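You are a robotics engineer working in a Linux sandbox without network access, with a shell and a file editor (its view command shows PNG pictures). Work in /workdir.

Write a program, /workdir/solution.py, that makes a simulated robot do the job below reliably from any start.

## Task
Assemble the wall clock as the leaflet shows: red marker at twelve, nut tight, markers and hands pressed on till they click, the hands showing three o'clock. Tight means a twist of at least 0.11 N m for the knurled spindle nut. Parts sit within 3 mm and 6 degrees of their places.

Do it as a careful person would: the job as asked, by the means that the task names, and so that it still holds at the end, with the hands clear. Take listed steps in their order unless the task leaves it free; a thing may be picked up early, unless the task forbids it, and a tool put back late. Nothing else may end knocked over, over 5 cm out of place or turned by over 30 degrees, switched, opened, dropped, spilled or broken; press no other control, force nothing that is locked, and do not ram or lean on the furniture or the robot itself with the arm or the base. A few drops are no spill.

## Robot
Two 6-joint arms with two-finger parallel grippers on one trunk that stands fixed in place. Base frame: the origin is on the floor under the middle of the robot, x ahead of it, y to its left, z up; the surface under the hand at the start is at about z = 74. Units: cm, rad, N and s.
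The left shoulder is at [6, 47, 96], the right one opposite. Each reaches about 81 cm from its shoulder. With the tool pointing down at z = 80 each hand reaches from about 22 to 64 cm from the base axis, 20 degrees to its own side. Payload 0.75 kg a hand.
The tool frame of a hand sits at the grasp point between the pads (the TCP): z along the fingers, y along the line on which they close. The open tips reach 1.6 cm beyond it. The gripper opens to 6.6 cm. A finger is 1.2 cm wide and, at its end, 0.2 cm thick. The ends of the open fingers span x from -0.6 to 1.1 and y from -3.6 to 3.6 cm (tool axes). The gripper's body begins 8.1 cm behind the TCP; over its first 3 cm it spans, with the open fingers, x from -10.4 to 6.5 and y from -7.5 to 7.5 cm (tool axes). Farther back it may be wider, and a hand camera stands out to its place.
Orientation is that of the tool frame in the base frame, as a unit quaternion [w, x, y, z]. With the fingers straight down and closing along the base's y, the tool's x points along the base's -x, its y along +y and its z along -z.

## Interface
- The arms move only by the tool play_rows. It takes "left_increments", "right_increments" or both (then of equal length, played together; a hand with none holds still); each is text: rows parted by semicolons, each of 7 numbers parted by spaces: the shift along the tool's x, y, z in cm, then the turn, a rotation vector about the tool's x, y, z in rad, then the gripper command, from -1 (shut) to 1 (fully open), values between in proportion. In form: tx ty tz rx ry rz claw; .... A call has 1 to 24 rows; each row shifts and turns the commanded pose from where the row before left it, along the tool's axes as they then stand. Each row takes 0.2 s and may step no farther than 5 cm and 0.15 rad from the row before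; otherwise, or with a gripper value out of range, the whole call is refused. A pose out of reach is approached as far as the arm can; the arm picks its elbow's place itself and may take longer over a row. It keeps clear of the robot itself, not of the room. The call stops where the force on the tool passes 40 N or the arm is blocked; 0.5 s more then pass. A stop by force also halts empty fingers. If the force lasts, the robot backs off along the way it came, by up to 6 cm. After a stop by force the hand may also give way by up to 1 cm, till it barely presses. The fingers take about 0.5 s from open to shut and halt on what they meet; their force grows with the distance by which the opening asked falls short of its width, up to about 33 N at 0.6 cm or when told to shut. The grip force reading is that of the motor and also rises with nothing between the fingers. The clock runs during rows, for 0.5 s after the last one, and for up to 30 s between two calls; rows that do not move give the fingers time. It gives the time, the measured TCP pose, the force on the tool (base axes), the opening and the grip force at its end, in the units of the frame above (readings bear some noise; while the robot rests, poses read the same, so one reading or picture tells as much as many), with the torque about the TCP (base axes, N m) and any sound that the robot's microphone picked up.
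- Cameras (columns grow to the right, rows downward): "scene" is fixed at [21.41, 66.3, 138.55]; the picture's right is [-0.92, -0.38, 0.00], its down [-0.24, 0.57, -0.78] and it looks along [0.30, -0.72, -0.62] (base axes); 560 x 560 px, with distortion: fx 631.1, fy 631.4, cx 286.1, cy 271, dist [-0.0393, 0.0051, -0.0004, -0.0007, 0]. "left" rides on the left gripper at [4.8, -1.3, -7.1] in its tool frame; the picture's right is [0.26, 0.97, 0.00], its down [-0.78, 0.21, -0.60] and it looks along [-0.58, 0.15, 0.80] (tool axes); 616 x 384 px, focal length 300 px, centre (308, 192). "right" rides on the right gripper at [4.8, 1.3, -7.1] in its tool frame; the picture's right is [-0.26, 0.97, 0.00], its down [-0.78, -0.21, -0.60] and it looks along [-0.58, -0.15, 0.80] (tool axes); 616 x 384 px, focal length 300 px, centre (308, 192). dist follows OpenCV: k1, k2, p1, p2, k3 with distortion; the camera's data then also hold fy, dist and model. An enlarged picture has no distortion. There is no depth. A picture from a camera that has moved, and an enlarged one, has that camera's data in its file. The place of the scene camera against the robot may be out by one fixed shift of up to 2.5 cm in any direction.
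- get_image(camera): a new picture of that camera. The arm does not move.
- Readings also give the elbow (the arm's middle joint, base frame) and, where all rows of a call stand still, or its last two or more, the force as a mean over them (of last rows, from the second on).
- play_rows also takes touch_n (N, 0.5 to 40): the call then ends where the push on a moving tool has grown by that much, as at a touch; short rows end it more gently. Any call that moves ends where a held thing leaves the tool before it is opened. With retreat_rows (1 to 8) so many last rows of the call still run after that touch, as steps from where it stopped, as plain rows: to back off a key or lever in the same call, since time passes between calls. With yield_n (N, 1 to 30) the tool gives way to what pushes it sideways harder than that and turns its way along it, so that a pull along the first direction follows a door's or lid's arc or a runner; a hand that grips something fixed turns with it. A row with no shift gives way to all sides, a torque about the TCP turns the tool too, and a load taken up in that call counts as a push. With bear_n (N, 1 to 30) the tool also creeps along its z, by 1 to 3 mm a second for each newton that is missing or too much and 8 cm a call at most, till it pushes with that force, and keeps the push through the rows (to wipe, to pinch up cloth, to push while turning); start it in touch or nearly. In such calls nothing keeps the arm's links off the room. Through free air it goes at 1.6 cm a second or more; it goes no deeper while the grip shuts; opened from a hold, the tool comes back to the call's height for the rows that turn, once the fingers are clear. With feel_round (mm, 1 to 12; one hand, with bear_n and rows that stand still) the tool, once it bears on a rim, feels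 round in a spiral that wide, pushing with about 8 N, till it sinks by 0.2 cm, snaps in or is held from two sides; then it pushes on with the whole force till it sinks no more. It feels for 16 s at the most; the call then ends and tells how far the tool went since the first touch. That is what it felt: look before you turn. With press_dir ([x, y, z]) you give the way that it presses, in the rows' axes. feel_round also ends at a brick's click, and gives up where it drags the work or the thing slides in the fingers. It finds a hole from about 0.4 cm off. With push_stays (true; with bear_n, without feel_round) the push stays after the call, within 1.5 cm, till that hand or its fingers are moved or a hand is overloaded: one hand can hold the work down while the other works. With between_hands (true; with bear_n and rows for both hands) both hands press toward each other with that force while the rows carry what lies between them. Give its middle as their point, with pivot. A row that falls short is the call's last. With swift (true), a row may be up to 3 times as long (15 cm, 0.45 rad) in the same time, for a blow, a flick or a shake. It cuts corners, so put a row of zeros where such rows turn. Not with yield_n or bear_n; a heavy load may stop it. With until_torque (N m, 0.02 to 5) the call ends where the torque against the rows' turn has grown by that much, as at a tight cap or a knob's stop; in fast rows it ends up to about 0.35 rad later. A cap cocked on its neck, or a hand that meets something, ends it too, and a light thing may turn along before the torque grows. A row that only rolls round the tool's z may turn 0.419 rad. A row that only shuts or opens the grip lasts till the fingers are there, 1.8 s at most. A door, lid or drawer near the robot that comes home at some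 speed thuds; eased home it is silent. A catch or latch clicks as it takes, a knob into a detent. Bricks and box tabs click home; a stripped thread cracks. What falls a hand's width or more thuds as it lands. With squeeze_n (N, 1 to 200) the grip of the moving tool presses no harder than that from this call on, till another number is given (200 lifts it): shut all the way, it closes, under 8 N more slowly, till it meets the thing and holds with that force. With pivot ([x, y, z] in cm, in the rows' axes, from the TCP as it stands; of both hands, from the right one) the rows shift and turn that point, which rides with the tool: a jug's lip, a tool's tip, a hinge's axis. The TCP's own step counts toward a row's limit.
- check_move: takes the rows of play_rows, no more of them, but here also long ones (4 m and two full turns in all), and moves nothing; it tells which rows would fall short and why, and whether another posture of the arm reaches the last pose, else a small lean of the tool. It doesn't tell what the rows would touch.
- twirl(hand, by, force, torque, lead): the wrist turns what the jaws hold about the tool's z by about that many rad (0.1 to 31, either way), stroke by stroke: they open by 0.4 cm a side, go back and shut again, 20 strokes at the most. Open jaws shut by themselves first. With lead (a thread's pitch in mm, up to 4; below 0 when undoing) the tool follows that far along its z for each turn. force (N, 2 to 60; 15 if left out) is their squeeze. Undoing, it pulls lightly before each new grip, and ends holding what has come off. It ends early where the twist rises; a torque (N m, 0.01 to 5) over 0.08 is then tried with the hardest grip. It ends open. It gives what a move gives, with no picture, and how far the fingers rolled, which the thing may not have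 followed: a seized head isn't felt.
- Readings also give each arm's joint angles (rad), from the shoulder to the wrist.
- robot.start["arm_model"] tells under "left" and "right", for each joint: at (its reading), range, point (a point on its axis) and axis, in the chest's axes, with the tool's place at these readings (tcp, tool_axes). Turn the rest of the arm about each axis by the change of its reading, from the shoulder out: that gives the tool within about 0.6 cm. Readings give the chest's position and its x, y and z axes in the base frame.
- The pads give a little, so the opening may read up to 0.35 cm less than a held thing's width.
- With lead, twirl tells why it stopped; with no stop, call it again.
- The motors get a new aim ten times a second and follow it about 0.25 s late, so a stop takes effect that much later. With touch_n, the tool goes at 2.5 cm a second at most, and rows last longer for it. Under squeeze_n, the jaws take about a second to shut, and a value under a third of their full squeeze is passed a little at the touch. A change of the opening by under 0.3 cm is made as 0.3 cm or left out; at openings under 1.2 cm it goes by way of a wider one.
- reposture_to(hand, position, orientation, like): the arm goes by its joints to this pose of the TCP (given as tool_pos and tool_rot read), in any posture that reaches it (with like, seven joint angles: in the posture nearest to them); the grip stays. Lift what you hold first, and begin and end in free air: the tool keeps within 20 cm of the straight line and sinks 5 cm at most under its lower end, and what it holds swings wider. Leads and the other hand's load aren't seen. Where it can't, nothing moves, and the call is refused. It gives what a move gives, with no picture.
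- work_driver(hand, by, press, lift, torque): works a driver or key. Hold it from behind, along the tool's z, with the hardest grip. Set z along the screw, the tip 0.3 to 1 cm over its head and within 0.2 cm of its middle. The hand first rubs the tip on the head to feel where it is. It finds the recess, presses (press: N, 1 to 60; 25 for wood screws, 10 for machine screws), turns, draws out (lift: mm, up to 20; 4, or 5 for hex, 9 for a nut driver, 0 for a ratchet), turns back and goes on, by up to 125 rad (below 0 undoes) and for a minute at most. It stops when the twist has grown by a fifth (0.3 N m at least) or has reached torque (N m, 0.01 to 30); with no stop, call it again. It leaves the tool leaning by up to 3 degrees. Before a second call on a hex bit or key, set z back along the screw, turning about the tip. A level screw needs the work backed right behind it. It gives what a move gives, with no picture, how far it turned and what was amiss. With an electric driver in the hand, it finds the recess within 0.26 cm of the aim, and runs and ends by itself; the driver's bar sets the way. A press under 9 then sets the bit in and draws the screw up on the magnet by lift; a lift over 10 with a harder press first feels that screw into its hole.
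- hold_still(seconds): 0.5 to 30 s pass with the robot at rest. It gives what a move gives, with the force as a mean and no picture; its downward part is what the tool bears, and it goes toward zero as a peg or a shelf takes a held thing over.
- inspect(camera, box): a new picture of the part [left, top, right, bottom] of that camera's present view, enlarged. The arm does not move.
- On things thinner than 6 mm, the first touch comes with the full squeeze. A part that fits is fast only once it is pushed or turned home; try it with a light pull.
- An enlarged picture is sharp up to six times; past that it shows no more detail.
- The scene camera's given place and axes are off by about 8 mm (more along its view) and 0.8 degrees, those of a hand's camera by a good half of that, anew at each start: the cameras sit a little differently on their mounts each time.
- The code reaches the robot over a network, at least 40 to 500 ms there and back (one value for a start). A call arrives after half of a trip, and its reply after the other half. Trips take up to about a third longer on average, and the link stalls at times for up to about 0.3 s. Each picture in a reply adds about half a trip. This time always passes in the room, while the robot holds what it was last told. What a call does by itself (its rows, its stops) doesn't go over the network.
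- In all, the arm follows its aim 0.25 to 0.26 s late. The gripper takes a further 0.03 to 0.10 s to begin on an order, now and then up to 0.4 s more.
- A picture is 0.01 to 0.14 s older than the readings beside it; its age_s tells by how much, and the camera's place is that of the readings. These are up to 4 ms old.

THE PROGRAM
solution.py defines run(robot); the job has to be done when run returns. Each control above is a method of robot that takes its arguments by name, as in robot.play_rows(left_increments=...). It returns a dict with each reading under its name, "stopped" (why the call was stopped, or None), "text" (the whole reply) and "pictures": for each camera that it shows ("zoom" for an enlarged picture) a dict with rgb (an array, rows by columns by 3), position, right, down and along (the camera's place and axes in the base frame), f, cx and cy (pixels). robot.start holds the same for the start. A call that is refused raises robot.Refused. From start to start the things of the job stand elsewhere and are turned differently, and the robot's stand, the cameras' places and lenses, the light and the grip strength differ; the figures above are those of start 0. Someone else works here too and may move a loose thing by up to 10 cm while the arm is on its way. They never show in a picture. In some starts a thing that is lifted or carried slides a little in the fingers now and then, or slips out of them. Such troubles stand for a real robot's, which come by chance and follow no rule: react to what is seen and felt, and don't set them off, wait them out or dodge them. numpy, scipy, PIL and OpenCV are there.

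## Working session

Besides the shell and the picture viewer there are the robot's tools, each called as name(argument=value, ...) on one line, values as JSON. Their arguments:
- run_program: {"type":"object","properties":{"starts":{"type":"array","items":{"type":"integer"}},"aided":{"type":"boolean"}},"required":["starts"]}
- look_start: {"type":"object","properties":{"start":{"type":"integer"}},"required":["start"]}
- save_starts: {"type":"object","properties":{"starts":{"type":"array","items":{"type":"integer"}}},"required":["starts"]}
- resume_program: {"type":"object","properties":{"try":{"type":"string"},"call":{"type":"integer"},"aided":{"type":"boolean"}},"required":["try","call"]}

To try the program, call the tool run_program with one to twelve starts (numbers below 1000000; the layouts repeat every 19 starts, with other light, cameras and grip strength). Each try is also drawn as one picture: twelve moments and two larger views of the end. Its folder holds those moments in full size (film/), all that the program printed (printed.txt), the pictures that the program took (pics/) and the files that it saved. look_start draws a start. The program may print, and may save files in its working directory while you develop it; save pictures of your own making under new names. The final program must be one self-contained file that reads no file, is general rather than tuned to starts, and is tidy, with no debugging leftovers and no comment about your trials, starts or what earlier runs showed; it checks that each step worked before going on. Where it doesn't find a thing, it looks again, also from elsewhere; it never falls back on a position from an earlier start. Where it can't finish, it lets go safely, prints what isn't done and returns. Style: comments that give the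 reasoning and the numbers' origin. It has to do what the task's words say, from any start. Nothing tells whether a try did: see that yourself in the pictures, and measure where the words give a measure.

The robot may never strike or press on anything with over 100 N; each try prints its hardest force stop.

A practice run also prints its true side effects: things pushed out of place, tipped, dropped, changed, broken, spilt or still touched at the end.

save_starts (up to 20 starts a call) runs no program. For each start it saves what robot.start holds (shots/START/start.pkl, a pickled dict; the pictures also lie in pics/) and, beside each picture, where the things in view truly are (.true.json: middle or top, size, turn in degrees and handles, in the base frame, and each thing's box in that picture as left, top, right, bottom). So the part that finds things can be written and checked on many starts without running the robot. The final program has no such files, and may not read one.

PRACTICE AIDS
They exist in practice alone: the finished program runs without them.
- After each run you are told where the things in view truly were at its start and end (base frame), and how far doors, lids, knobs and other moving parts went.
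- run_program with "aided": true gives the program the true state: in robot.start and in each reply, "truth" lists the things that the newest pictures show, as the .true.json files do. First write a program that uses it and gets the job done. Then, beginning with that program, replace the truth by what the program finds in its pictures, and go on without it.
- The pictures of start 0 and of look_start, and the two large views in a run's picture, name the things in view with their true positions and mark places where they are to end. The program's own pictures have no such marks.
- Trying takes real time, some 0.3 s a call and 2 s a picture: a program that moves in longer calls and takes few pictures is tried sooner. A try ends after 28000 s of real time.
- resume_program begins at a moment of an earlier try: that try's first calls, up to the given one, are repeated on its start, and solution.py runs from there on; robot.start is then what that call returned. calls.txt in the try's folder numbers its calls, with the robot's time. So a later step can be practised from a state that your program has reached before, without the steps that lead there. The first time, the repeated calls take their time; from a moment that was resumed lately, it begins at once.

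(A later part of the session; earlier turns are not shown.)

```bash
cd /workdir/dev/src; cat 70_plan.py 80_carry.py
```

```text
# --------------------------------------------------------------------------
# Choosing arm, hold and way
# --------------------------------------------------------------------------

HOVER = 4.0                   # the hand comes in from this high above its work
GAP = 0.42                    # between each open finger and the part
# The room that the hand (cm) and the joints (rad) must have. A plan under way is
# not given up for the millimetre or two by which things come out differently.
AMPLY, TIGHTLY, BARELY = (0.08, 0.0), (-0.04, -0.02), (-0.25, -0.04)


class Planner:
    """Weighs the ways to move one part. A cost of 1 is about as bad as one more regrasp."""

    def __init__(self, cell, part, room=AMPLY, without=()):
        self.cell, self.part, (self.least, self.spare) = cell, part, room
        self.slabs = np.array(cell.obstacles(without=[part, *without]))

    def crowding(self, grip, width):
        """The cost of how close the hand comes to things at this pose."""
        distance = gaps(grip[:3, 3], self.slabs)[0][:, 0]
        beside, over = gaps(apply(grip, finger_skin(width)), self.slabs[distance < 10])
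        # The tips are meant to come close to what lies under them.
        room = signed_distance(beside, over + 0.4 * (over.min(1, keepdims=True) > 0.03)).min()
        if room > self.least:
            room = min(room, clearance(apply(grip, BODY), self.slabs[distance < 22]) - 0.3)
        return 3 * max(0.5 - room, 0) if room > self.least else np.inf

    def best(self, arm, hold, poses, limit=np.inf):
        """Of these poses of the part and their like, the cheapest to hold it at, if under `limit`."""
        poses = (np.reshape(poses, (-1, 1, 4, 4)) @ self.part.spins()).reshape(-1, 4, 4)
        grips = poses @ hold
        # The fingers point down to within 60 degrees and close nearly level.
        upright = (grips[:, 2, 2] < -0.5) & (np.abs(grips[:, 2, 1]) < 0.24)
        poses, grips, found = poses[upright], grips[upright], (np.inf, None)
        if len(poses):
            costs = arm.strain(grips, HOVER, self.spare) + 2 * np.abs(grips[:, 2, 1])
            for k in np.argsort(costs):
                if costs[k] >= limit:
                    break
                cost = costs[k] + self.crowding(grips[k], self.part.grip_width(hold) + 2 * GAP)
                if cost < limit:
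                    limit, found = cost, (cost, poses[k])
        return found

    def ways(self, poses, holds):
        """(cost, arm, hold) for each way to have it in hand at one of these poses."""
        # After mishaps some chance enters, or the same way would be tried for ever.
        chance = 0.3 * np.clip(self.part.tries - 2, 0, 3)
        ways = [(self.best(arm, hold, poses)[0] + extra + self.cell.random.uniform(0, chance), arm, hold)
                for arm in self.cell.arms for hold, extra in holds]
        return sorted((way for way in ways if way[0] < np.inf), key=lambda way: way[0])

    def cheapest(self, ways, poses, limit=np.inf):
        """Of `ways`, the one that also serves best at one of these poses."""
        found = (np.inf, None, None)
        for cost, arm, hold in ways:
            if cost < limit:
                cost += self.best(arm, hold, poses, limit - cost)[0]
                if cost < limit:
                    limit, found = cost, (cost, arm, hold)
        return found

    def free_places(self):
        """Poses, at random, in which the part would rest on one level and well clear of all else."""
        part, supports, random = self.part, self.cell.supports(), self.cell.random
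        for x, y, yaw in random.uniform([27, -36, 0], [62, 36, 360], (2500, 3)):
            floor = np.array([x, y, 0])
            floor[2] = ground(floor, supports[:2])
            T = part.lying(floor, yaw)
            beside, over = gaps(part.points(T)[::3], self.slabs)
            inside, outside = beside.max(1) < -1, beside.min(1) > 1
            if (inside & (over.min(1) > -0.01) | outside & (beside.min(1) > 2 * (over.min(1) < 0))).all():
                # Were it moved 10 cm toward the platform, it should still be in reach.
                risk = 0.12 * max(31 - x, 0)
                yield T, risk
                if part.kind in MARKERS:
                    yield from ((pose(floor) @ turn(2, yaw) @ end, risk + 0.4) for end in part.ends())

    def stopover(self, picks, puts, limit=np.inf):
        """The best place to set it down on its way: cost, arm, hold and that place."""
        found = (np.inf, None, None, None)
        for count, (T, extra) in enumerate(self.free_places()):
            if count > 600 and limit < np.inf:
                break
            extra += 0.005 * norm((T - self.part.pose)[:3, 3])
            cost, arm, hold = self.cheapest(picks, [T], limit - extra - puts[0][0])
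            cost += extra
            if cost < limit:
                cost += self.cheapest(puts, [T], limit - cost)[0]
            if cost < limit:
                limit, found = cost, (cost, arm, hold, T)
        return found

    def haven(self, arm, hold):
        """A good place nearby to set down what the arm holds, or None."""
        found = (np.inf, None)
        for T, extra in islice(self.free_places(), 600):
            extra += 0.02 * norm((T - arm.grip())[:3, 3])
            cost, T = self.best(arm, hold, [T], found[0] - extra)
            if T is not None:
                found = (cost + extra, T)
        return found[1]

    def picks(self):
        """The ways to take it from where it is."""
        ways = self.ways([self.part.pose], self.part.holds())
        if self.part.kind in MARKERS and (not ways or ways[0][0] > 1):
            ways += self.ways([self.part.pose], self.part.holds(cramped=True))
        return sorted(ways, key=lambda way: way[0])[:12]

    def aside(self, picks):
        """A move to any place where it is easy to get at."""
        easy = [(0, arm, hold) for arm in self.cell.arms for hold, _ in self.part.holds()
                if 40 < angle_between(hold[:3, 2], -UP) < 60 and hold[0, 2] > 0]
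        return self.stopover(picks, easy) if picks else (np.inf, None, None, None)

    def plan(self, goals):
        """Cost, arm, hold, and a place to stop over at (None if it can go straight to a goal)."""
        # The camera must see under a marker that is to be fitted.
        holds = [(hold, extra) for hold, extra in self.part.holds() if self.part.kind not in MARKERS or hold[0, 2] > 0]
        picks, puts = self.picks(), self.ways(goals, holds)
        if not picks or not puts:
            return np.inf, None, None, None
        direct = self.cheapest(puts, [self.part.pose])
        if direct[0] > 1 + picks[0][0] + puts[0][0]:
            cost, *move = self.stopover(picks, puts, direct[0] - 1)
            if cost < np.inf:
                return cost + 1, *move
        if direct[0] == np.inf:
            cost, *move = self.aside(picks)
            return cost + 2, *move
        return *direct, None
# --------------------------------------------------------------------------
# Handling one part
# --------------------------------------------------------------------------

# Markers and hands click at 15 to 25 N; at 40 N the robot stops by itself.
FIRM, GENTLE = (14, 18, 22, 25, 28, 31, 33, 33), (8, 10, 12, 12)
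STROKE = 1.2                  # rad to each side, when turning the nut
# N m: the 0.11 that is asked for, up to 0.09 of the wrist's own friction, and a margin.
TIGHT = 0.25


class Load:
    """A part and the arm that handles it. `hold` is the grip's pose in the part's frame."""

    def __init__(self, cell, arm, part, hold):
        self.cell, self.arm, self.part, self.hold = cell, arm, part, hold
        self.width = part.grip_width(hold)
        self.planned, self.held = hold, False

    def in_grip(self, point):
        """A point of the part, in the grip frame."""
        return apply(inv(self.hold), point)

    def points(self):
        return self.in_grip(np.vstack(self.part.pieces))

    def pose(self):
        return self.arm.grip() @ inv(self.hold)

    def lose(self, why):
        """Give up knowing where the part is; it may yet have dropped into its place."""
        cell, part, self.held = self.cell, self.part, False
        if part.place is None:
            part.pose, cell.lost_at = None, self.arm.grip()[:3, 3]
        else:
            part.pose = cell.dial.pose @ part.place
        raise Trouble(why)

    def check(self):
        if self.arm.width < self.width - 0.5:
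            self.lose("it slipped out of the fingers")

    def descend(self, grip, point, within=0.17):
        """Bring the open fingers down to a pose; False if they met something."""
        for height in (2.6, 1.2, 1.4):
            self.arm.slide(raised(grip, height))
            if not self.arm.lower(grip, point, within=within):
                return False
            # The shoulder may have jumped too far.
            if self.arm.height_over(grip, point) > -0.2:
                break
        return True

    def take(self):
        """Pick it up; False if, seen from close by, it can't be taken with this hold."""
        cell, arm, part = self.cell, self.arm, self.part
        planned, room = Planner(cell, part).best(arm, self.hold, [part.pose])[1], TIGHTLY
        if planned is None:
            planned, room = Planner(cell, part, TIGHTLY).best(arm, self.hold, [part.pose])[1], BARELY
        arm.open_to(self.width + 2 * GAP)
        cell.travel(arm, raised(planned @ self.hold, HOVER))
        if not cell.see(part, arm.look(part.middle() + drum((max(3.0, part.width), 0)))):
            self.lose("it is no longer where it was")
        # Of the poses that look the same, keep to the one that was planned for.
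        T = max(part.pose @ part.spins(), key=lambda T: np.trace(T[:3, :3].T @ planned[:3, :3]))
        grip = T @ self.hold
        planner = Planner(cell, part, room)
        if (norm(untwist(inv(planned) @ T)[3:]) > rad(25) or arm.spare(grip) < planner.spare
                or planner.crowding(grip, self.width + 2 * GAP) == np.inf):
            return False
        if not self.descend(grip, self.in_grip(part.middle(np.eye(4)))):
            self.lose("the fingers met something on their way down")
        arm.open_to(0)
        # The pads give by up to 0.35 cm.
        if not -0.4 < arm.width - self.width < 0.15:
            self.lose(f"the fingers shut to {arm.width} cm")
        # It now sits where it lay, but midway between the fingers.
        self.hold, self.held = inv(T) @ arm.grip(), True
        across = self.in_grip(np.vstack(part.pieces if part.kind in MARKERS else part.pieces[:1]))[:, 1]
        self.hold = self.hold @ pose([0, (across.min() + across.max()) / 2, 0])
        if part.kind not in MARKERS and abs(T[2, 3] - cell.level - POST) < 0.4:
            cell.posts += [apply(inv(cell.board) @ T, piece) * [1, 1, 0] + UP * (POST + 0.5) for piece in part.pieces]
        part.pose = None
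        arm.lift(3)
        self.check()
        return True

    def carry(self, T, height):
        """Bring it to `height` over the pose T."""
        self.cell.travel(self.arm, raised(T @ self.hold, height), self.points())
        self.check()

    def measure(self):
        """See how it sits: it turns about the closing line and slides under quite small loads."""
        arm, part = self.arm, self.part
        view = arm.look(apply(arm.grip(), self.in_grip(part.middle(np.eye(4)))
                              + box(*[np.array([-1, 1]) * max(1.4, 0.6 * part.width)] * 3)))
        view.camera = arm.eye
        view.hidden = view.cover(fingers(arm.width), np.eye(4), 3)
        if part.colour != "black":
            # Faces seen at a glancing angle are paler, but belong to the part all the same.
            view.maps[part.colour] = np.minimum(view.likeness(part.colour), 0.4)
        # Work in a frame on the gripped spot with z along the line of sight:
        # that way one picture tells little, and the grasp itself tells more.
        spot = np.array([0, 0, -0.3])
        frame = pose(spot) @ turn(1, heading((spot - arm.eye[:3, 3])[[2, 0]]))
        view.camera, inside = inv(frame) @ arm.eye, inv(self.hold @ frame)
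        sights = [(view, [apply(inside, piece) for piece in part.pieces])]
        yaw, best = 5 if part.kind in HANDS else 1, (0, None)
        far = [turn(1, angle) for angle in (-80, -60, -40, 40, 60, 80)]
        if part.kind in HANDS:
            # A finger on the blade turns it about its hub.
            far += [inside @ turn(2, angle) @ inv(inside) for angle in range(-60, 61, 15)]
        near = [turn(1, angle) for angle in (-20, 0, 20)]
        if part.kind == "round" and part.by_ends(self.hold):
            # That turn is then about its own axis: it can't be seen, and doesn't matter.
            near = far = []
        for starts, depth, spin in (([np.eye(4)], 0.02, 2), (near, 0.1, 10), (far, 0.1, 10)):
            if best[0] < 0.8:
                fits = [fit_outline(sights, part.colour, T, [0.2, 0.05, depth, yaw, spin, yaw],
                                    (30, 20, 10, 6, 4, 3, 2)) for T in starts]
                best = max([best] + [(outline_score(sights, part.colour, T), T) for T in fits], key=lambda fit: fit[0])
        score, T = best
        if score < LIKELY:
            return False
        # Once the outline fits, its size tells the distance. Against where
        # pegs come to rest in their sockets, that comes out 0.05 cm long.
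        T = fit_outline(sights, part.colour, T, [0.2, 0.01, 0.5, yaw, 3, yaw], (6, 4, 3, 2, 2))
        self.hold = inv(frame @ raised(T, -0.05) @ inside)
        return True

    def release(self):
        self.arm.open_to(self.width + 2 * GAP, squeeze_n=200)
        self.held = False
        self.arm.lift(HOVER - 1)

    def set_down(self, T):
        """Lay it at the pose T, or one that looks the same."""
        T, hold = Planner(self.cell, self.part, BARELY).best(self.arm, self.hold, [T])[1], self.hold
        if T is None:
            raise Trouble("it can't be set down there as it is held")
        self.carry(T, HOVER)
        self.measure()
        if norm(untwist(inv(hold) @ self.hold)[3:]) > rad(15):
            raise Trouble("it has turned in the fingers")
        self.lay(T)

    def lay(self, T):
        arm, part = self.arm, self.part
        arm.slide(raised(T @ self.hold, 2))
        arm.lower(T @ self.hold, self.in_grip(part.middle(np.eye(4))), 0.03, 0.3)
        part.pose = shifted(T, (part.middle(self.pose()) - part.middle(T)) * [1, 1, 0])
        self.release()

    def abandon(self):
        """After a mishap: get clear, and set the part down if it is still in the fingers."""
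        arm, planner = self.arm, Planner(self.cell, self.part, BARELY)
        if not self.held:
            return self.release()
        arm.lift(3)
        self.check()
        self.part.place = None
        self.measure()
        # If it has swung too far round for any place, the table will turn it back.
        for self.hold in (self.hold, self.planned):
            T = planner.haven(arm, self.hold)
            if T is not None:
                self.carry(T, HOVER)
                return self.lay(T)
        raise Trouble("there is no place to set it down")

    def enter(self, T, mouth):
        """Lower it to the pose T, which it begins to enter `mouth` cm higher; how high it stays."""
        arm = self.arm
        grip, lead = T @ self.hold, self.in_grip(-UP * PEG * (self.part.kind in MARKERS))
        arm.slide(raised(grip, mouth + 1.6))
        arm.lower(grip, lead, mouth + 0.5, 0.06)
        stalls, rest = 0, PROUD * (self.part.kind in MARKERS + HANDS)
        for _ in range(20):
            height = arm.height_over(grip, lead)
            if height < rest + 0.15 or stalls == 4:
                break
            if stalls or arm.force[2] > TOUCH:
                # It has met an edge. A light push with no side force lets the chamfers lead it in.
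                arm.push(12)
                stalls = 0 if arm.height_over(grip, lead) < height - 0.1 else stalls + 1
            else:
                arm.steer(grip, lead, max(height - 0.45, rest))
            self.check()
        return arm.height_over(grip, lead)

    def press(self, forces):
        """Push down with a rising force till it clicks, and then ease off."""
        arm = self.arm
        for force in forces:
            if arm.clicked or not arm.push(force):
                break
        self.ease()

    def ease(self):
        """Take the load off the joints, so that the hand doesn't lurch when it lets go."""
        arm = self.arm
        arm.play([forward(arm.shoulder, arm.posture() - 0.005 * SHOULDER)])

    def poke(self, height, forces):
        """Press with the fingertips on a part that stands `height` over its place."""
        cell, arm, part = self.cell, self.arm, self.part
        T = Planner(cell, part, BARELY).best(arm, self.hold, [part.pose])[1]
        # The tips pass on both sides of the spindle where it stands out.
        arm.open_to({"rosette": 2.0, "nut": 1.3, "hour hand": 0.75}.get(part.kind, 0))
        cell.travel(arm, raised(T @ self.hold, HOVER + height))
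        arm.slide(raised(T @ self.hold, 2 + height))
        arm.clicked = False
        arm.lower(T @ self.hold, np.zeros(3), height, 0.1)
        self.press(forces)
        arm.lift(HOVER - 1)

    def screw_down(self, height):
        """Run the nut down from `height` over its seat, and tighten it; True once it takes the twist.

        The robot's own twirl needs an upright tool, which the arm can't
        always hold this far out. So the last joint makes the strokes here.
        """
        cell, arm = self.cell, self.arm
        grip, axis = self.part.pose @ self.hold, arm.roll_axis()
        arm.open_to(self.width + 2 * GAP)
        cell.travel(arm, raised(grip, HOVER))
        if not self.descend(grip, axis, 0.08):
            raise Trouble("the fingers met something on their way down")
        # The thread's pitch is 1.25 mm. Friction alone may end a stroke, so
        # the nut's stop is felt for only in the last 2 mm.
        free = (height - 0.2) / 0.125 * 2 * np.pi
        start, turned, seated = arm.posture()[5], 0.0, False
        while not seated:
            if turned > free + 25:
                raise Trouble("it turns and turns")
            arm.set_claw(0)
            seated = not arm.roll(2 * STROKE, 0.4, squeeze_n=8, **({"until_torque": 0.07} if turned > free else {}))
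            self.check()
            turned += arm.posture()[5] - start
            arm.set_claw(self.width + 2 * GAP)
            arm.roll(start - arm.command()[5], 0.4, squeeze_n=200)
            # Dragging on the rosette would feel like a tight nut.
            if arm.height_over(grip, axis) < -0.35:
                arm.slide(raised(grip, 0.7))
            arm.lower(grip, axis, within=0.08)
        # The pads slip at 0.2 to 0.5 N m, which spares the thread.
        arm.open_to(0)
        firm = 0
        for _ in range(int(2 * STROKE / 0.08)):
            arm.roll(0.08, 0.1)
            firm += arm.twist > TIGHT
            if firm == 2:
                break
        self.release()
        return firm == 2
```

```bash
cd /workdir/dev/src; cat 85_job.py; cat ../probe.py
```

```text
# --------------------------------------------------------------------------
# The job
# --------------------------------------------------------------------------

SPARE_TRIES = 10              # mishaps that one step may have
HOME = 0.15                   # half of what an unpressed part stands proud; pictures tell 0.06 cm


class Job:
    """The leaflet's steps, each tried again after a mishap."""

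    def __init__(self, robot):
        self.cell, self.load = Cell(robot), None
        self.unheard = 0          # parts taken to be caught, though no snap stands for them
        # A fit to a poor picture can also fail outright.
        self.mishaps = (Trouble, robot.Refused, ValueError, cv2.error)

    def assemble(self):
        self.cell.prepare()
        Survey(self.cell).search()
        if self.cell.board is None:
            raise Trouble("the board was not found")
        self.work()

    def work(self):
        """Go on with the first step that is not done, till none is left."""
        goes = Counter()
        while not all(part.done for part in self.cell.parts):
            kind = next(part.kind for part in self.cell.parts if not part.done)
            parts = [part for part in self.cell.parts if part.kind == kind]
            goes[kind] += 1
            if goes[kind] > len(parts) + SPARE_TRIES:
                raise Trouble("too many mishaps in one step")
            try:
                self.let_go()
                self.fit(self.choose([part for part in parts if not part.done]))
            except self.mishaps as trouble:
                print(f"Trying again ({kind}): {trouble}")

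    def let_go(self):
        if self.load is not None:
            self.load.abandon()
            self.load = None

    def leave(self):
        """Put down whatever is held, and take both hands clear."""
        for _ in range(3):
            with suppress(*self.mishaps):
                self.let_go()
        for arm in self.cell.arms:
            with suppress(*self.mishaps):
                if not arm.parked:
                    self.cell.park(arm)

    def choose(self, parts):
        """The part to fit next, after a search for any that has been lost."""
        cell = self.cell
        if cell.lost_at is not None or all(part.pose is None or part.tries > 1 for part in parts):
            Survey(cell).search(cell.lost_at)
            cell.lost_at = None
        found = [part for part in parts if part.pose is not None]
        if not found:
            raise Trouble(f"the {parts[0].name} was not found")

        def effort(part):
            if part.place is not None:
                return -1
            # Lying markers fit into fewer sockets, so they get the first choice.
            return Planner(cell, part).plan(self.goals(part))[0] + 2 * part.tries + 0.5 * abs(part.pose[2, 2])

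        return min(found, key=effort) if len(found) > 1 else found[0]

    def goals(self, part):
        """The poses that the part may be fitted at."""
        cell = self.cell
        if part.kind not in MARKERS:
            return [cell.dial.pose @ SEATS[part.kind]]
        hours = [SQUARE_HOURS[part.colour]] if part.kind == "square" else [h for h in range(12) if h % 3]
        others = [other.middle() for other in cell.parts if other is not part and other.pose is not None]
        sockets = [cell.dial.pose @ socket(hour) for hour in hours]
        return [T for T in sockets if all(norm(T[:3, 3] - other) > 2.2 for other in others)]

    def fit(self, part):
        part.tries += 1
        if part.place is None:
            # A dropped marker may have landed in a socket that is right for it.
            for T in self.goals(part):
                if norm(part.middle() - part.middle(T)) < 0.6 and angle_between(part.pose[:3, 2], T[:3, 2]) < 15:
                    part.place = inv(self.cell.dial.pose) @ T
        if part.place is None:
            self.fetch(part)
            self.put_on(part)
        if not part.done:
            self.finish(part)
        self.load = None
        self.press_again(part)

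    def move(self, part, arm, hold, stopover=None):
        """Take a part, and set it down again if a stopover is given."""
        self.load = Load(self.cell, arm, part, hold)
        if self.load.take():
            if stopover is None:
                return
            self.load.set_down(stopover)
        self.load = None

    def fetch(self, part):
        """Get the part in hand so that it can be fitted, setting it down on the way if need be."""
        for _ in range(7):
            self.move(*self.next_move(part))
            if self.load is not None:
                return
        raise Trouble("it could not be brought within reach")

    def next_move(self, part):
        """What to take, and how: the part, else a loose neighbour that is in its way, else the part with less room."""
        cell, goals = self.cell, self.goals(part)
        cost, *move = Planner(cell, part).plan(goals)
        if cost == np.inf:
            loose = [other for other in cell.parts if other.pose is not None and other.place is None]
            near = sorted((other for other in loose if 0 < norm(other.middle() - part.middle()) < 9),
                          key=lambda other: norm(other.middle() - part.middle()))
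            for other in near if Planner(cell, part, without=near).picks() else []:
                planner = Planner(cell, other)
                cost, *move = planner.aside(planner.picks())
                if cost < np.inf:
                    return other, *move
            cost, *move = Planner(cell, part, TIGHTLY).plan(goals)
        if cost == np.inf:
            # Perhaps it was misjudged; have it searched for afresh.
            cell.lost_at, part.pose = part.middle(), None
            raise Trouble("there is no room to take it")
        return part, *move

    def hover(self, part, height):
        """Hold the part over a place where it belongs; its pose in that place."""
        cell, load, refound = self.cell, self.load, False
        for _ in range(4):
            T = Planner(cell, part, BARELY).best(load.arm, load.hold, self.goals(part))[1]
            if T is None:
                raise Trouble("it can't be fitted as it is held")
            place, grip = inv(cell.dial.pose) @ T, T @ load.hold
            load.carry(T, height)
            # Aslant over a socket at the rim, the camera may look past the dial.
            if not cell.follow_dial(load.arm.look()) and not refound:
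                cell.refind_dial(load.arm, load.points())
                refound = True
            elif load.measure():
                change = untwist(inv(grip) @ cell.dial.pose @ place @ load.hold)
                if norm(change[:3]) < 0.7 and norm(change[3:]) < rad(5):
                    return cell.dial.pose @ place
        raise Trouble("it is not seen to sit still in the fingers")

    def put_on(self, part):
        """Put the held part in its socket or on the spindle, and press it if it is to click."""
        cell, load, arm = self.cell, self.load, self.load.arm
        clicks, above = part.kind in MARKERS + HANDS, NUT_TRAVEL * (part.kind == "nut")
        mouth = PEG if part.kind in MARKERS else SPINDLE - SEATS[part.kind][2, 3] - above
        # What the camera tells least well is how far off the part is. Pegs
        # and hubs find their way in more easily from the camera's side.
        for doubt in np.array([0, -0.15, 0.2, 0]) - 0.08 * clicks:
            T = self.hover(part, above + mouth + 3.5)
            sight = (T - arm.camera())[:3, 3] * [1, 1, 0]
            part.place, arm.clicked = inv(cell.dial.pose) @ T, False
            height = load.enter(shifted(T, above * UP + doubt * sight / norm(sight)), mouth)
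            # Rosette and nut slide on by themselves once they are well on the spindle.
            if height < (PROUD + 0.3 if clicks else mouth - 0.6) and self.points_right(part, T):
                break
            arm.lift(2)
            load.check()
            part.place = None
        else:
            raise Trouble("it would not go in")
        load.press(FIRM if clicks else ())
        part.pose = T
        load.release()
        part.clicked = clicks and arm.clicked
        part.done = part.clicked and part.kind in MARKERS

    def points_right(self, part, T):
        """A hand clicks on at any angle, so see that it has not turned in the fingers on its way down."""
        load = self.load
        if part.kind not in HANDS or load.arm.clicked or not load.measure():
            return True
        return abs(heading((inv(T) @ load.pose())[:2, 0])) < 3

    def gauge(self, part):
        """How high over its place the part stands, and by how many degrees it is turned."""
        cell = self.cell
        arms = sorted(cell.arms, key=lambda arm: arm.parked)
        spots = [(arm, grip) for arm in arms for grip in cell.viewpoints(arm, part.middle(), [17], [5, 20], 18)[:9:4]]
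        for arm, grip in spots[:4]:
            arm.open_to(FULL_WIDTH)
            cell.travel(arm, grip)
            if not cell.follow_dial(arm.look()):
                continue
            view = arm.look(np.vstack([part.points() + UP * z for z in (-1, 3)]))
            score, T = max((part.fit(view, raised(part.pose, z), [0.03, 0.03, 0.3, 0.5, 0.5, 10])
                            for z in np.arange(0, 0.5 if part.kind in MARKERS else SPINDLE - part.place[2, 3], 0.35)),
                           key=lambda fit: fit[0])
            if score > LIKELY:
                off = inv(part.pose) @ T
                return off[2, 3], heading(off[:2, 0])
        if part.clicked and part.kind in HANDS:
            return 0.0, 0.0
        cell.lost_at, part.pose, part.place = part.middle(), None, None
        part.clicked = part.done = False
        raise Trouble("it is not in its place")

    def finish(self, part):
        """See how a part sits in its place, and bring it home."""
        self.load = None
        height, turned = self.gauge(part)
        if part.kind in HANDS and part.clicked and abs(turned) > 6:
            # Once it has clicked it is locked, and is not to be forced round.
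            part.fault = f"{turned:.0f} degrees off"
        if part.kind == "nut" and height < NUT_TRAVEL + 0.25:
            self.load = self.nut_hold(part)
            tight = self.load.screw_down(height)
            self.load = None
            part.done = tight and self.gauge(part)[0] < HOME
        elif part.kind == "rosette" and height < HOME or part.clicked:
            part.done = True
        else:
            clicked = self.poke(part, height)
            part.clicked = part.kind in MARKERS + HANDS and (clicked or self.gauge(part)[0] < HOME)

    def poke(self, part, height):
        """Press with the fingertips on a part that stands `height` over its place; True if it clicks."""
        # Only the lowest edge of the slanting tips touches, so that goes over the middle.
        holds = [(pose(UP * part.height) @ pointing(yaw, tilt) @ pose([-0.45, 0, 0]), 0.01 * tilt)
                 for tilt in (10, 25, 40) for yaw in (range(0, 360, 30) if part.kind in HANDS else [0])]
        ways = Planner(self.cell, part, BARELY).ways([part.pose], holds)
        if not ways:
            raise Trouble("there is no room to press it")
        _, arm, hold = ways[0]
        self.load = Load(self.cell, arm, part, hold)
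        self.load.poke(height, FIRM if part.kind in MARKERS + HANDS else GENTLE)
        self.load = None
        return arm.clicked

    def press_again(self, part):
        """If fewer catches hold, by the sounds, than parts have clicked, press those round this part again.

        A part that has popped out of its catch looks just as it did before.
        """
        fitted = [other for other in self.cell.parts if other.clicked and other.place is not None]

        def unheard():
            return len(fitted) - sum(arm.catches for arm in self.cell.arms)

        if part.pose is not None:
            for other in sorted(fitted, key=lambda other: norm(other.middle() - part.middle()))[:4]:
                # The minute hand covers the hour hand.
                if unheard() > self.unheard and (other is part or other.kind in MARKERS):
                    self.poke(other, self.gauge(other)[0])
            self.unheard = unheard()

    def nut_hold(self, nut):
        """The nearer arm, with its last joint's axis through the nut and as upright as its reach allows."""
        arm = min(self.cell.arms, key=lambda arm: norm(nut.middle() - arm.shoulder))
        outward = heading(apply(inv(nut.pose), arm.shoulder)) + 180
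        for tilt in range(0, 11, 2):
            # At this height the pads have the nut all along its travel, and clear the rosette.
            hold = pose(UP * 0.85) @ pointing(outward, tilt) @ turn(2, -deg(STROKE)) @ pose(-arm.roll_axis())
            if arm.joints(nut.pose @ hold)[2] > 0.88:
                break
        return Load(self.cell, arm, nut, hold)


def run(robot):
    job = Job(robot)
    try:
        job.assemble()
    except job.mishaps as trouble:
        print(f"Giving up: {trouble}")
    job.leave()
    left = [f"{part.name} {part.fault}".strip() for part in job.cell.parts if part.fault or not part.done]
    print("Not done: " + ", ".join(left) if left else "The clock is assembled and shows three o'clock.")
"""Development harness: runs the job of dev/clock.py with logging."""
import sys,os,pickle,time,copy,builtins,traceback,json,glob; sys.path.insert(0,'/workdir/dev')
import clock
from clock import *
np.set_printoptions(precision=2,suppress=True,linewidth=200)
class S: t=0; n=0; log=None; trace=None; score=0; fit=None; truth={}; job=None; pics=[]; pushes=[]; npic=0
def dump(o,name): pickle.dump(o,open(name,'wb'))
def log(*a):
    if S.log: print('%4d %6.1f'%(S.n,S.t),*a,file=S.log,flush=True); print('#',*a,file=S.trace)
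def txt(r): return [l for l in r['text'].split('\n') if not l.startswith(('left','right','time','chest')) and l.strip()]
def ints(v): return ' '.join('%d'%x for x in np.round(v))
def true_things(s):
    T={}
    for f in glob.glob(f'/workdir/shots/{s%19}/pics/*.true.json'):
        for t in json.load(open(f))['things']: T[(t['name'],tuple(t['centre']))]=t
    return list(T.values())
class Spy:
    def __init__(s,r,n=0): s.r=r; s.start=r.start; s.Refused=r.Refused; S.n=n
    def __getattr__(s,k):
        f=getattr(s.r,k)
        def g(**a):
            S.n+=1
            try: r=f(**a)
            except s.Refused as e: log('REFUSED',k,e); raise
            S.t=r.get('time',S.t)
            if r.get('truth') and r.get('pictures'): S.truth=r['truth']
            h=re.findall('heard: .*',r['text'])
            if h: log('   HEARD',h)
            if k=='play_rows':
                ex=[l for l in txt(r) if 'heard' not in l and 'so far' not in l and 'torque grew' not in l]
                if ex: log('   TEXT',ex)
            return r
        return g
def wrap_method(cls,name):
    def deco(f):
        old=getattr(cls,name); setattr(cls,name,lambda self,*a,**k:f(old,self,*a,**k))
    return deco
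_os=clock.outline_score
def _score(*a): S.score=_os(*a); return S.score
clock.outline_score=_score
_ls=clock.least_squares
def _lsq(*a,**k): S.fit=_ls(*a,**k); return S.fit
clock.least_squares=_lsq
def _print(*a): log('!!',*a); builtins.print('%d'%S.n,*a)
clock.print=_print
def near_truth(part,T=None):
    T=part.pose if T is None else T
    P=np.vstack(part.pieces); m=apply(T,(P.min(0)+P.max(0))/2); key=part.kind.split()[0]
    ts=[t for t in S.truth if key in t['name'] or key=='minute' and 'long' in t['name']]
    if not ts: return 'no truth'
    t=min(ts,key=lambda t:norm(t['centre']-m)); return 'vs truth [%s] tilt %d/%d'%(ints((m-t['centre'])*10),angle_between(T[:3,2],UP),t['tilt'])
def keep(tag,view,pieces,T):
    v=copy.copy(view); v.maps={}; S.pics.append((S.n,tag,v,pieces,T))
@wrap_method(Arm,'play')
def _(old,a,aims,**k):
    q0=a.command(); p0=a.tool[:3,3].copy(); a0=a.aim[:3,3].copy(); r=old(a,aims,**k); qc=a.command(); f=lambda v:' '.join('%4d'%x for x in np.round(v))
    if S.trace: print('%4d %s %-7s'%(S.n,a.side[0],sys._getframe(2).f_code.co_name[:7]),'cmd',f((a.aim[:3,3]-a0)*10),'| mv',f((a.tool[:3,3]-p0)*10),'| dqc',f((qc-q0)[:5]*1e3),'| lag',f((qc-a.posture())*1e3),'| F',f(a.force),'q2 %.2f z %.2f w %.2f tq %.2f'%(qc[2],a.grip()[2,3],a.width,a.twist),'snap'*('snap' in a.reply['text']),file=S.trace,flush=True)
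    return r
@wrap_method(Arm,'find_fingers')
def _(old,a): r=old(a); log('fingers',a.side,r,'%.2f'%S.score); return r
@wrap_method(Cell,'calibrate')
def _(old,c):
    r=old(c); m=norm(S.fit.fun[:-30].reshape(-1,6),axis=1) if len(S.fit.x)==36 else np.zeros(1)
    log('calibrate',r,len(m),'median %.1f'%np.median(m),np.sort(m)[-3:],'dial',c.dial.pose[:3,3],'tilt %.1f'%angle_between(c.dial.pose[:3,2],UP)); return r
@wrap_method(Cell,'follow_dial')
def _(old,c,v,*k):
    b=c.dial.pose; r=old(c,v,*k); d=untwist(inv(b)@c.dial.pose)
    if (not r and sys._getframe(2).f_code.co_name!='photograph') or norm(d[:3])>0.2 or deg(norm(d[3:]))>1: log('   dial',r,ints(d[:3]*10),deg(d[3:]).round(1))
    return r
@wrap_method(Survey,'search')
def _(old,s,near=None):
    miss=s.missing(); log('search',near,[p.name for p in miss] if len(miss)<16 else 'all'); r=old(s,near); log('searched',r,len(s.eyes),'views')
    now=S.truth
    if len(miss)==16: S.truth=true_things(int(os.getcwd().split('start')[-1]))
    for p in miss:
        if p.pose is None: log('   MISSING',p.name)
        else: log('   %-21s'%p.name,p.middle().round(1),near_truth(p))
    S.truth=now; return r
@wrap_method(Cell,"see")
def _(old,c,p,v):
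    b=p.pose; r=old(c,p,v)
    if sys._getframe(2).f_code.co_name=='take':
        log('   see',r,'moved',ints((p.middle()-p.middle(b))*10),'%.2f'%_os([(v,p.pieces)],p.colour,p.pose),near_truth(p)); keep('see',v,p.pieces,p.pose)
    return r
@wrap_method(Job,'move')
def _(old,j,p,a,hold,stop=None):
    log('  move',p.name,a.side,'from',p.middle().round(1),'tilt %d'%angle_between(p.pose[:3,2],UP),'hold %d'%(angle_between(hold[:3,2],-UP)*np.sign(hold[0,2]+1e-9)),'' if stop is None else 'stopover %s tilt %d'%(stop[:3,3].round(1),angle_between(stop[:3,2],UP)))
    return old(j,p,a,hold,stop)
@wrap_method(Load,'descend')
def _(old,l,G,pt,*k):
    n=S.n; r=old(l,G,pt,*k); a=l.arm; log('   down',r,((apply(a.grip(),pt)-apply(G,pt))*10).round(1),'F',ints(a.force),'calls',S.n-n,'q2 %.2f'%a.posture()[2]); return r
@wrap_method(Arm,'look')
def _(old,a,*k): S.view=old(a,*k); return S.view
@wrap_method(Load,'measure')
def _(old,l):
    h=l.hold; r=old(l); D=inv(l.hold)@h; v=copy.copy(S.view); v.camera=l.arm.eye; m=l.part.middle(np.eye(4))
    log('   inhand',r,((apply(inv(l.hold),m)-apply(inv(h),m))*10).round(1),deg(untwist(D)[3:]).round(1),'%.2f'%_os([(v,l.part.pieces)],l.part.colour,inv(l.hold)),'w',l.arm.width); keep('hand',v,l.part.pieces,inv(l.hold)); return r
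@wrap_method(Arm,'push')
def _(old,a,f): r=old(a,f); S.pushes.append(f); return r
@wrap_method(Load,'enter')
def _(old,l,T,mouth):
    S.pushes=[]; n=S.n; r=old(l,T,mouth); a=l.arm; pt=l.in_grip(-UP*PEG*(l.part.kind in MARKERS)); G=T@l.hold
    log('   enter',((apply(a.grip(),pt)-apply(G,pt))*10).round(1),'F',ints(a.force),'pushes',len(S.pushes),'calls',S.n-n,'q2 %.2f q4 %.2f'%tuple(a.posture()[[2,4]]),'tilt %d'%angle_between(a.grip()[:3,2],-UP),'hour %.0f'%(-heading((inv(l.cell.dial.pose)@T)[:2,3])/30%12)); return r
@wrap_method(Load,'press')
def _(old,l,forces):
    S.pushes=[]; z=l.arm.grip()[2,3]; r=old(l,forces)
    if forces: log('   press',l.arm.clicked,S.pushes[-1:],'sank %.1f'%((z-l.arm.grip()[2,3])*10))
    return r
@wrap_method(Load,'screw_down')
def _(old,l,h):
    n=S.n; r=old(l,h); log('   screw',r,'calls',S.n-n); return r
@wrap_method(Job,'gauge')
def _(old,j,p):
    T=p.pose
    try: r=old(j,p)
    finally: keep('gauge',S.view,p.pieces,T if p.pose is None else p.pose)
    log('   gauge',np.round(r,2),near_truth(p)); return r
@wrap_method(Job,'fit')
def _(old,j,p):
    save(j,'job_%d.pkl'%S.n); log('FIT',p.name,'try',p.tries+1); return old(j,p)
def save(j,name):
    c=j.cell; r=c.robot; m=j.mishaps; c.robot=j.mishaps=None
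    for a in c.arms: a.robot=None
    dump(j,name); c.robot=r; j.mishaps=m
    for a in c.arms: a.robot=r
def load(robot,path):
    st=pickle.load(open('/workdir/shots/0/start.pkl','rb')); now=robot.start
    robot.start={**st,**now,'pictures':st['pictures']}
    j=pickle.load(open(path,'rb')); j.cell.robot=robot; j.mishaps=(Trouble,robot.Refused); j.__dict__.setdefault('unheard',0)
    for a in j.cell.arms: a.robot=robot
    for p in j.cell.parts: p.__dict__.setdefault('fault','')
    return j
def job(robot,resume=None):
    S.log=open('log.txt','w'); S.trace=open('trace.txt','w'); t0=time.time(); c0=time.process_time()
    robot=Spy(robot,int(resume.split('_')[-1][:-4]) if resume else 0)
    try:
        if resume:
            j=load(robot,resume)
            try:
                j.work()
            except j.mishaps as e: _print('Giving up',e)
            j.leave(); _print('left',[p.name for p in j.cell.parts if not p.done])
        else: clock.run(robot)
    except Exception: traceback.print_exc(file=sys.stdout); log(traceback.format_exc())
    dump(S.pics,'pics.pkl'); builtins.print('calls',S.n,'robot s',S.t,'real %.0f cpu %.0f rss %d'%(time.time()-t0,time.process_time()-c0,__import__('resource').getrusage(0).ru_maxrss/1000))
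```

```bash
cd /workdir; cat /tmp/n.py; echo; cat /tmp/n2.py; echo; ls runs | tail -30; python3 /tmp/n.py 045 2>&1 | head -60
```

```text
import sys; sys.path.insert(0,'/workdir/dev')
from show import *
for d in sorted(glob.glob('/workdir/runs/'+(sys.argv[1:]+['04[3-9]'])[0]+'_*/')):
    L=open(d+'log.txt').read().split('\n'); sc=[l for l in L if ' screw ' in l]
    if not sc: continue
    j=pickle.load(open(sorted(glob.glob(d+'job_*.pkl'))[0],'rb')); n1=int(sc[0].split()[0]); n0=n1-int(sc[0].split()[-1])
    tr=[l for l in open(d+'trace.txt') if l[0]!='#' and n0<int(l.split()[0])<n1]; side=tr[-1].split()[1]; a=j.cell.arms[side=='r']
    mv=np.array([[float(x) for x in l.split('| mv')[1].split('|')[0].split()] for l in tr if l.split()[2]=='roll'])
    after=[l.split('dial')[1] for l in L if ' dial True' in l and n1<int(l.split()[0])<n1+8]
    q2=tr[10].split('q2')[1].split()[0]
    print(d[14:-1],side,'axis',(a.roll_axis()*10).round(1)[:2],'q2',q2,sc[0].split()[3],'calls',n1-n0,'roll mv rms %.1f max %.1f'%(np.sqrt((mv[:,:2]**2).sum(1).mean()),norm(mv[:,:2],axis=1).max()),after)

import sys,re
for run in sys.argv[1:]:
    d='/workdir/runs/'+run+'/'
    L=open(d+'log.txt').read().split('\n'); sc=[l for l in L if ' screw ' in l]; n1=int(sc[0].split()[0]); n0=n1-int(sc[0].split()[-1])
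    tr=[l for l in open(d+'trace.txt') if l[0]!='#' and n0<int(l.split()[0])<n1]
    print(run); out=[]
    for l in tr:
        w=l.split()
        if w[2]=='roll':
            mv=l.split('| mv')[1].split('|')[0].split(); lag=l.split('| lag')[1].split('|')[0].split(); wd=float(w[w.index('w')+1])
            out.append(('%s S(%s) w%.2f z%s tq%s'%(w[0],','.join(mv[:2]),wd,w[w.index('z')+1][1:],w[w.index('tq')+1]) if wd<2.8 else 'O(%s) lag0 %s;'%(','.join(mv[:2]),lag[0])))
    print(' '.join(out[:44]))

041_start5
041_start6
041_start8
041_start9
042_start6
043_start12
043_start13
043_start14
043_start15
043_start16
043_start17
043_start18
043_start4
043_start6
043_start9
044_start1
044_start13
044_start14
044_start15
044_start3
044_start7
044_start9
045_start19
045_start21
045_start24
045_start26
045_start28
045_start30
045_start32
045_start35
045_start19 r axis [-3.5 -0.1] q2 0.89 False calls 173 roll mv rms 3.7 max 14.9 [' True 5 8 1 [ 0.1 -0.   0.4]']
045_start21 r axis [-3.8 -0.3] q2 0.90 True calls 122 roll mv rms 3.3 max 13.5 []
045_start24 r axis [-3.   0.1] q2 0.91 True calls 87 roll mv rms 1.5 max 3.6 []
045_start26 r axis [-3.6  0.1] q2 1.01 True calls 99 roll mv rms 1.2 max 2.2 []
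045_start28 r axis [-3.1 -0.1] q2 1.11 True calls 111 roll mv rms 1.4 max 3.6 []
045_start32 r axis [-3.4 -0.2] q2 0.88 True calls 101 roll mv rms 1.7 max 6.4 []
045_start35 r axis [-3.7  0.1] q2 0.94 True calls 99 roll mv rms 1.2 max 4.5 []
```

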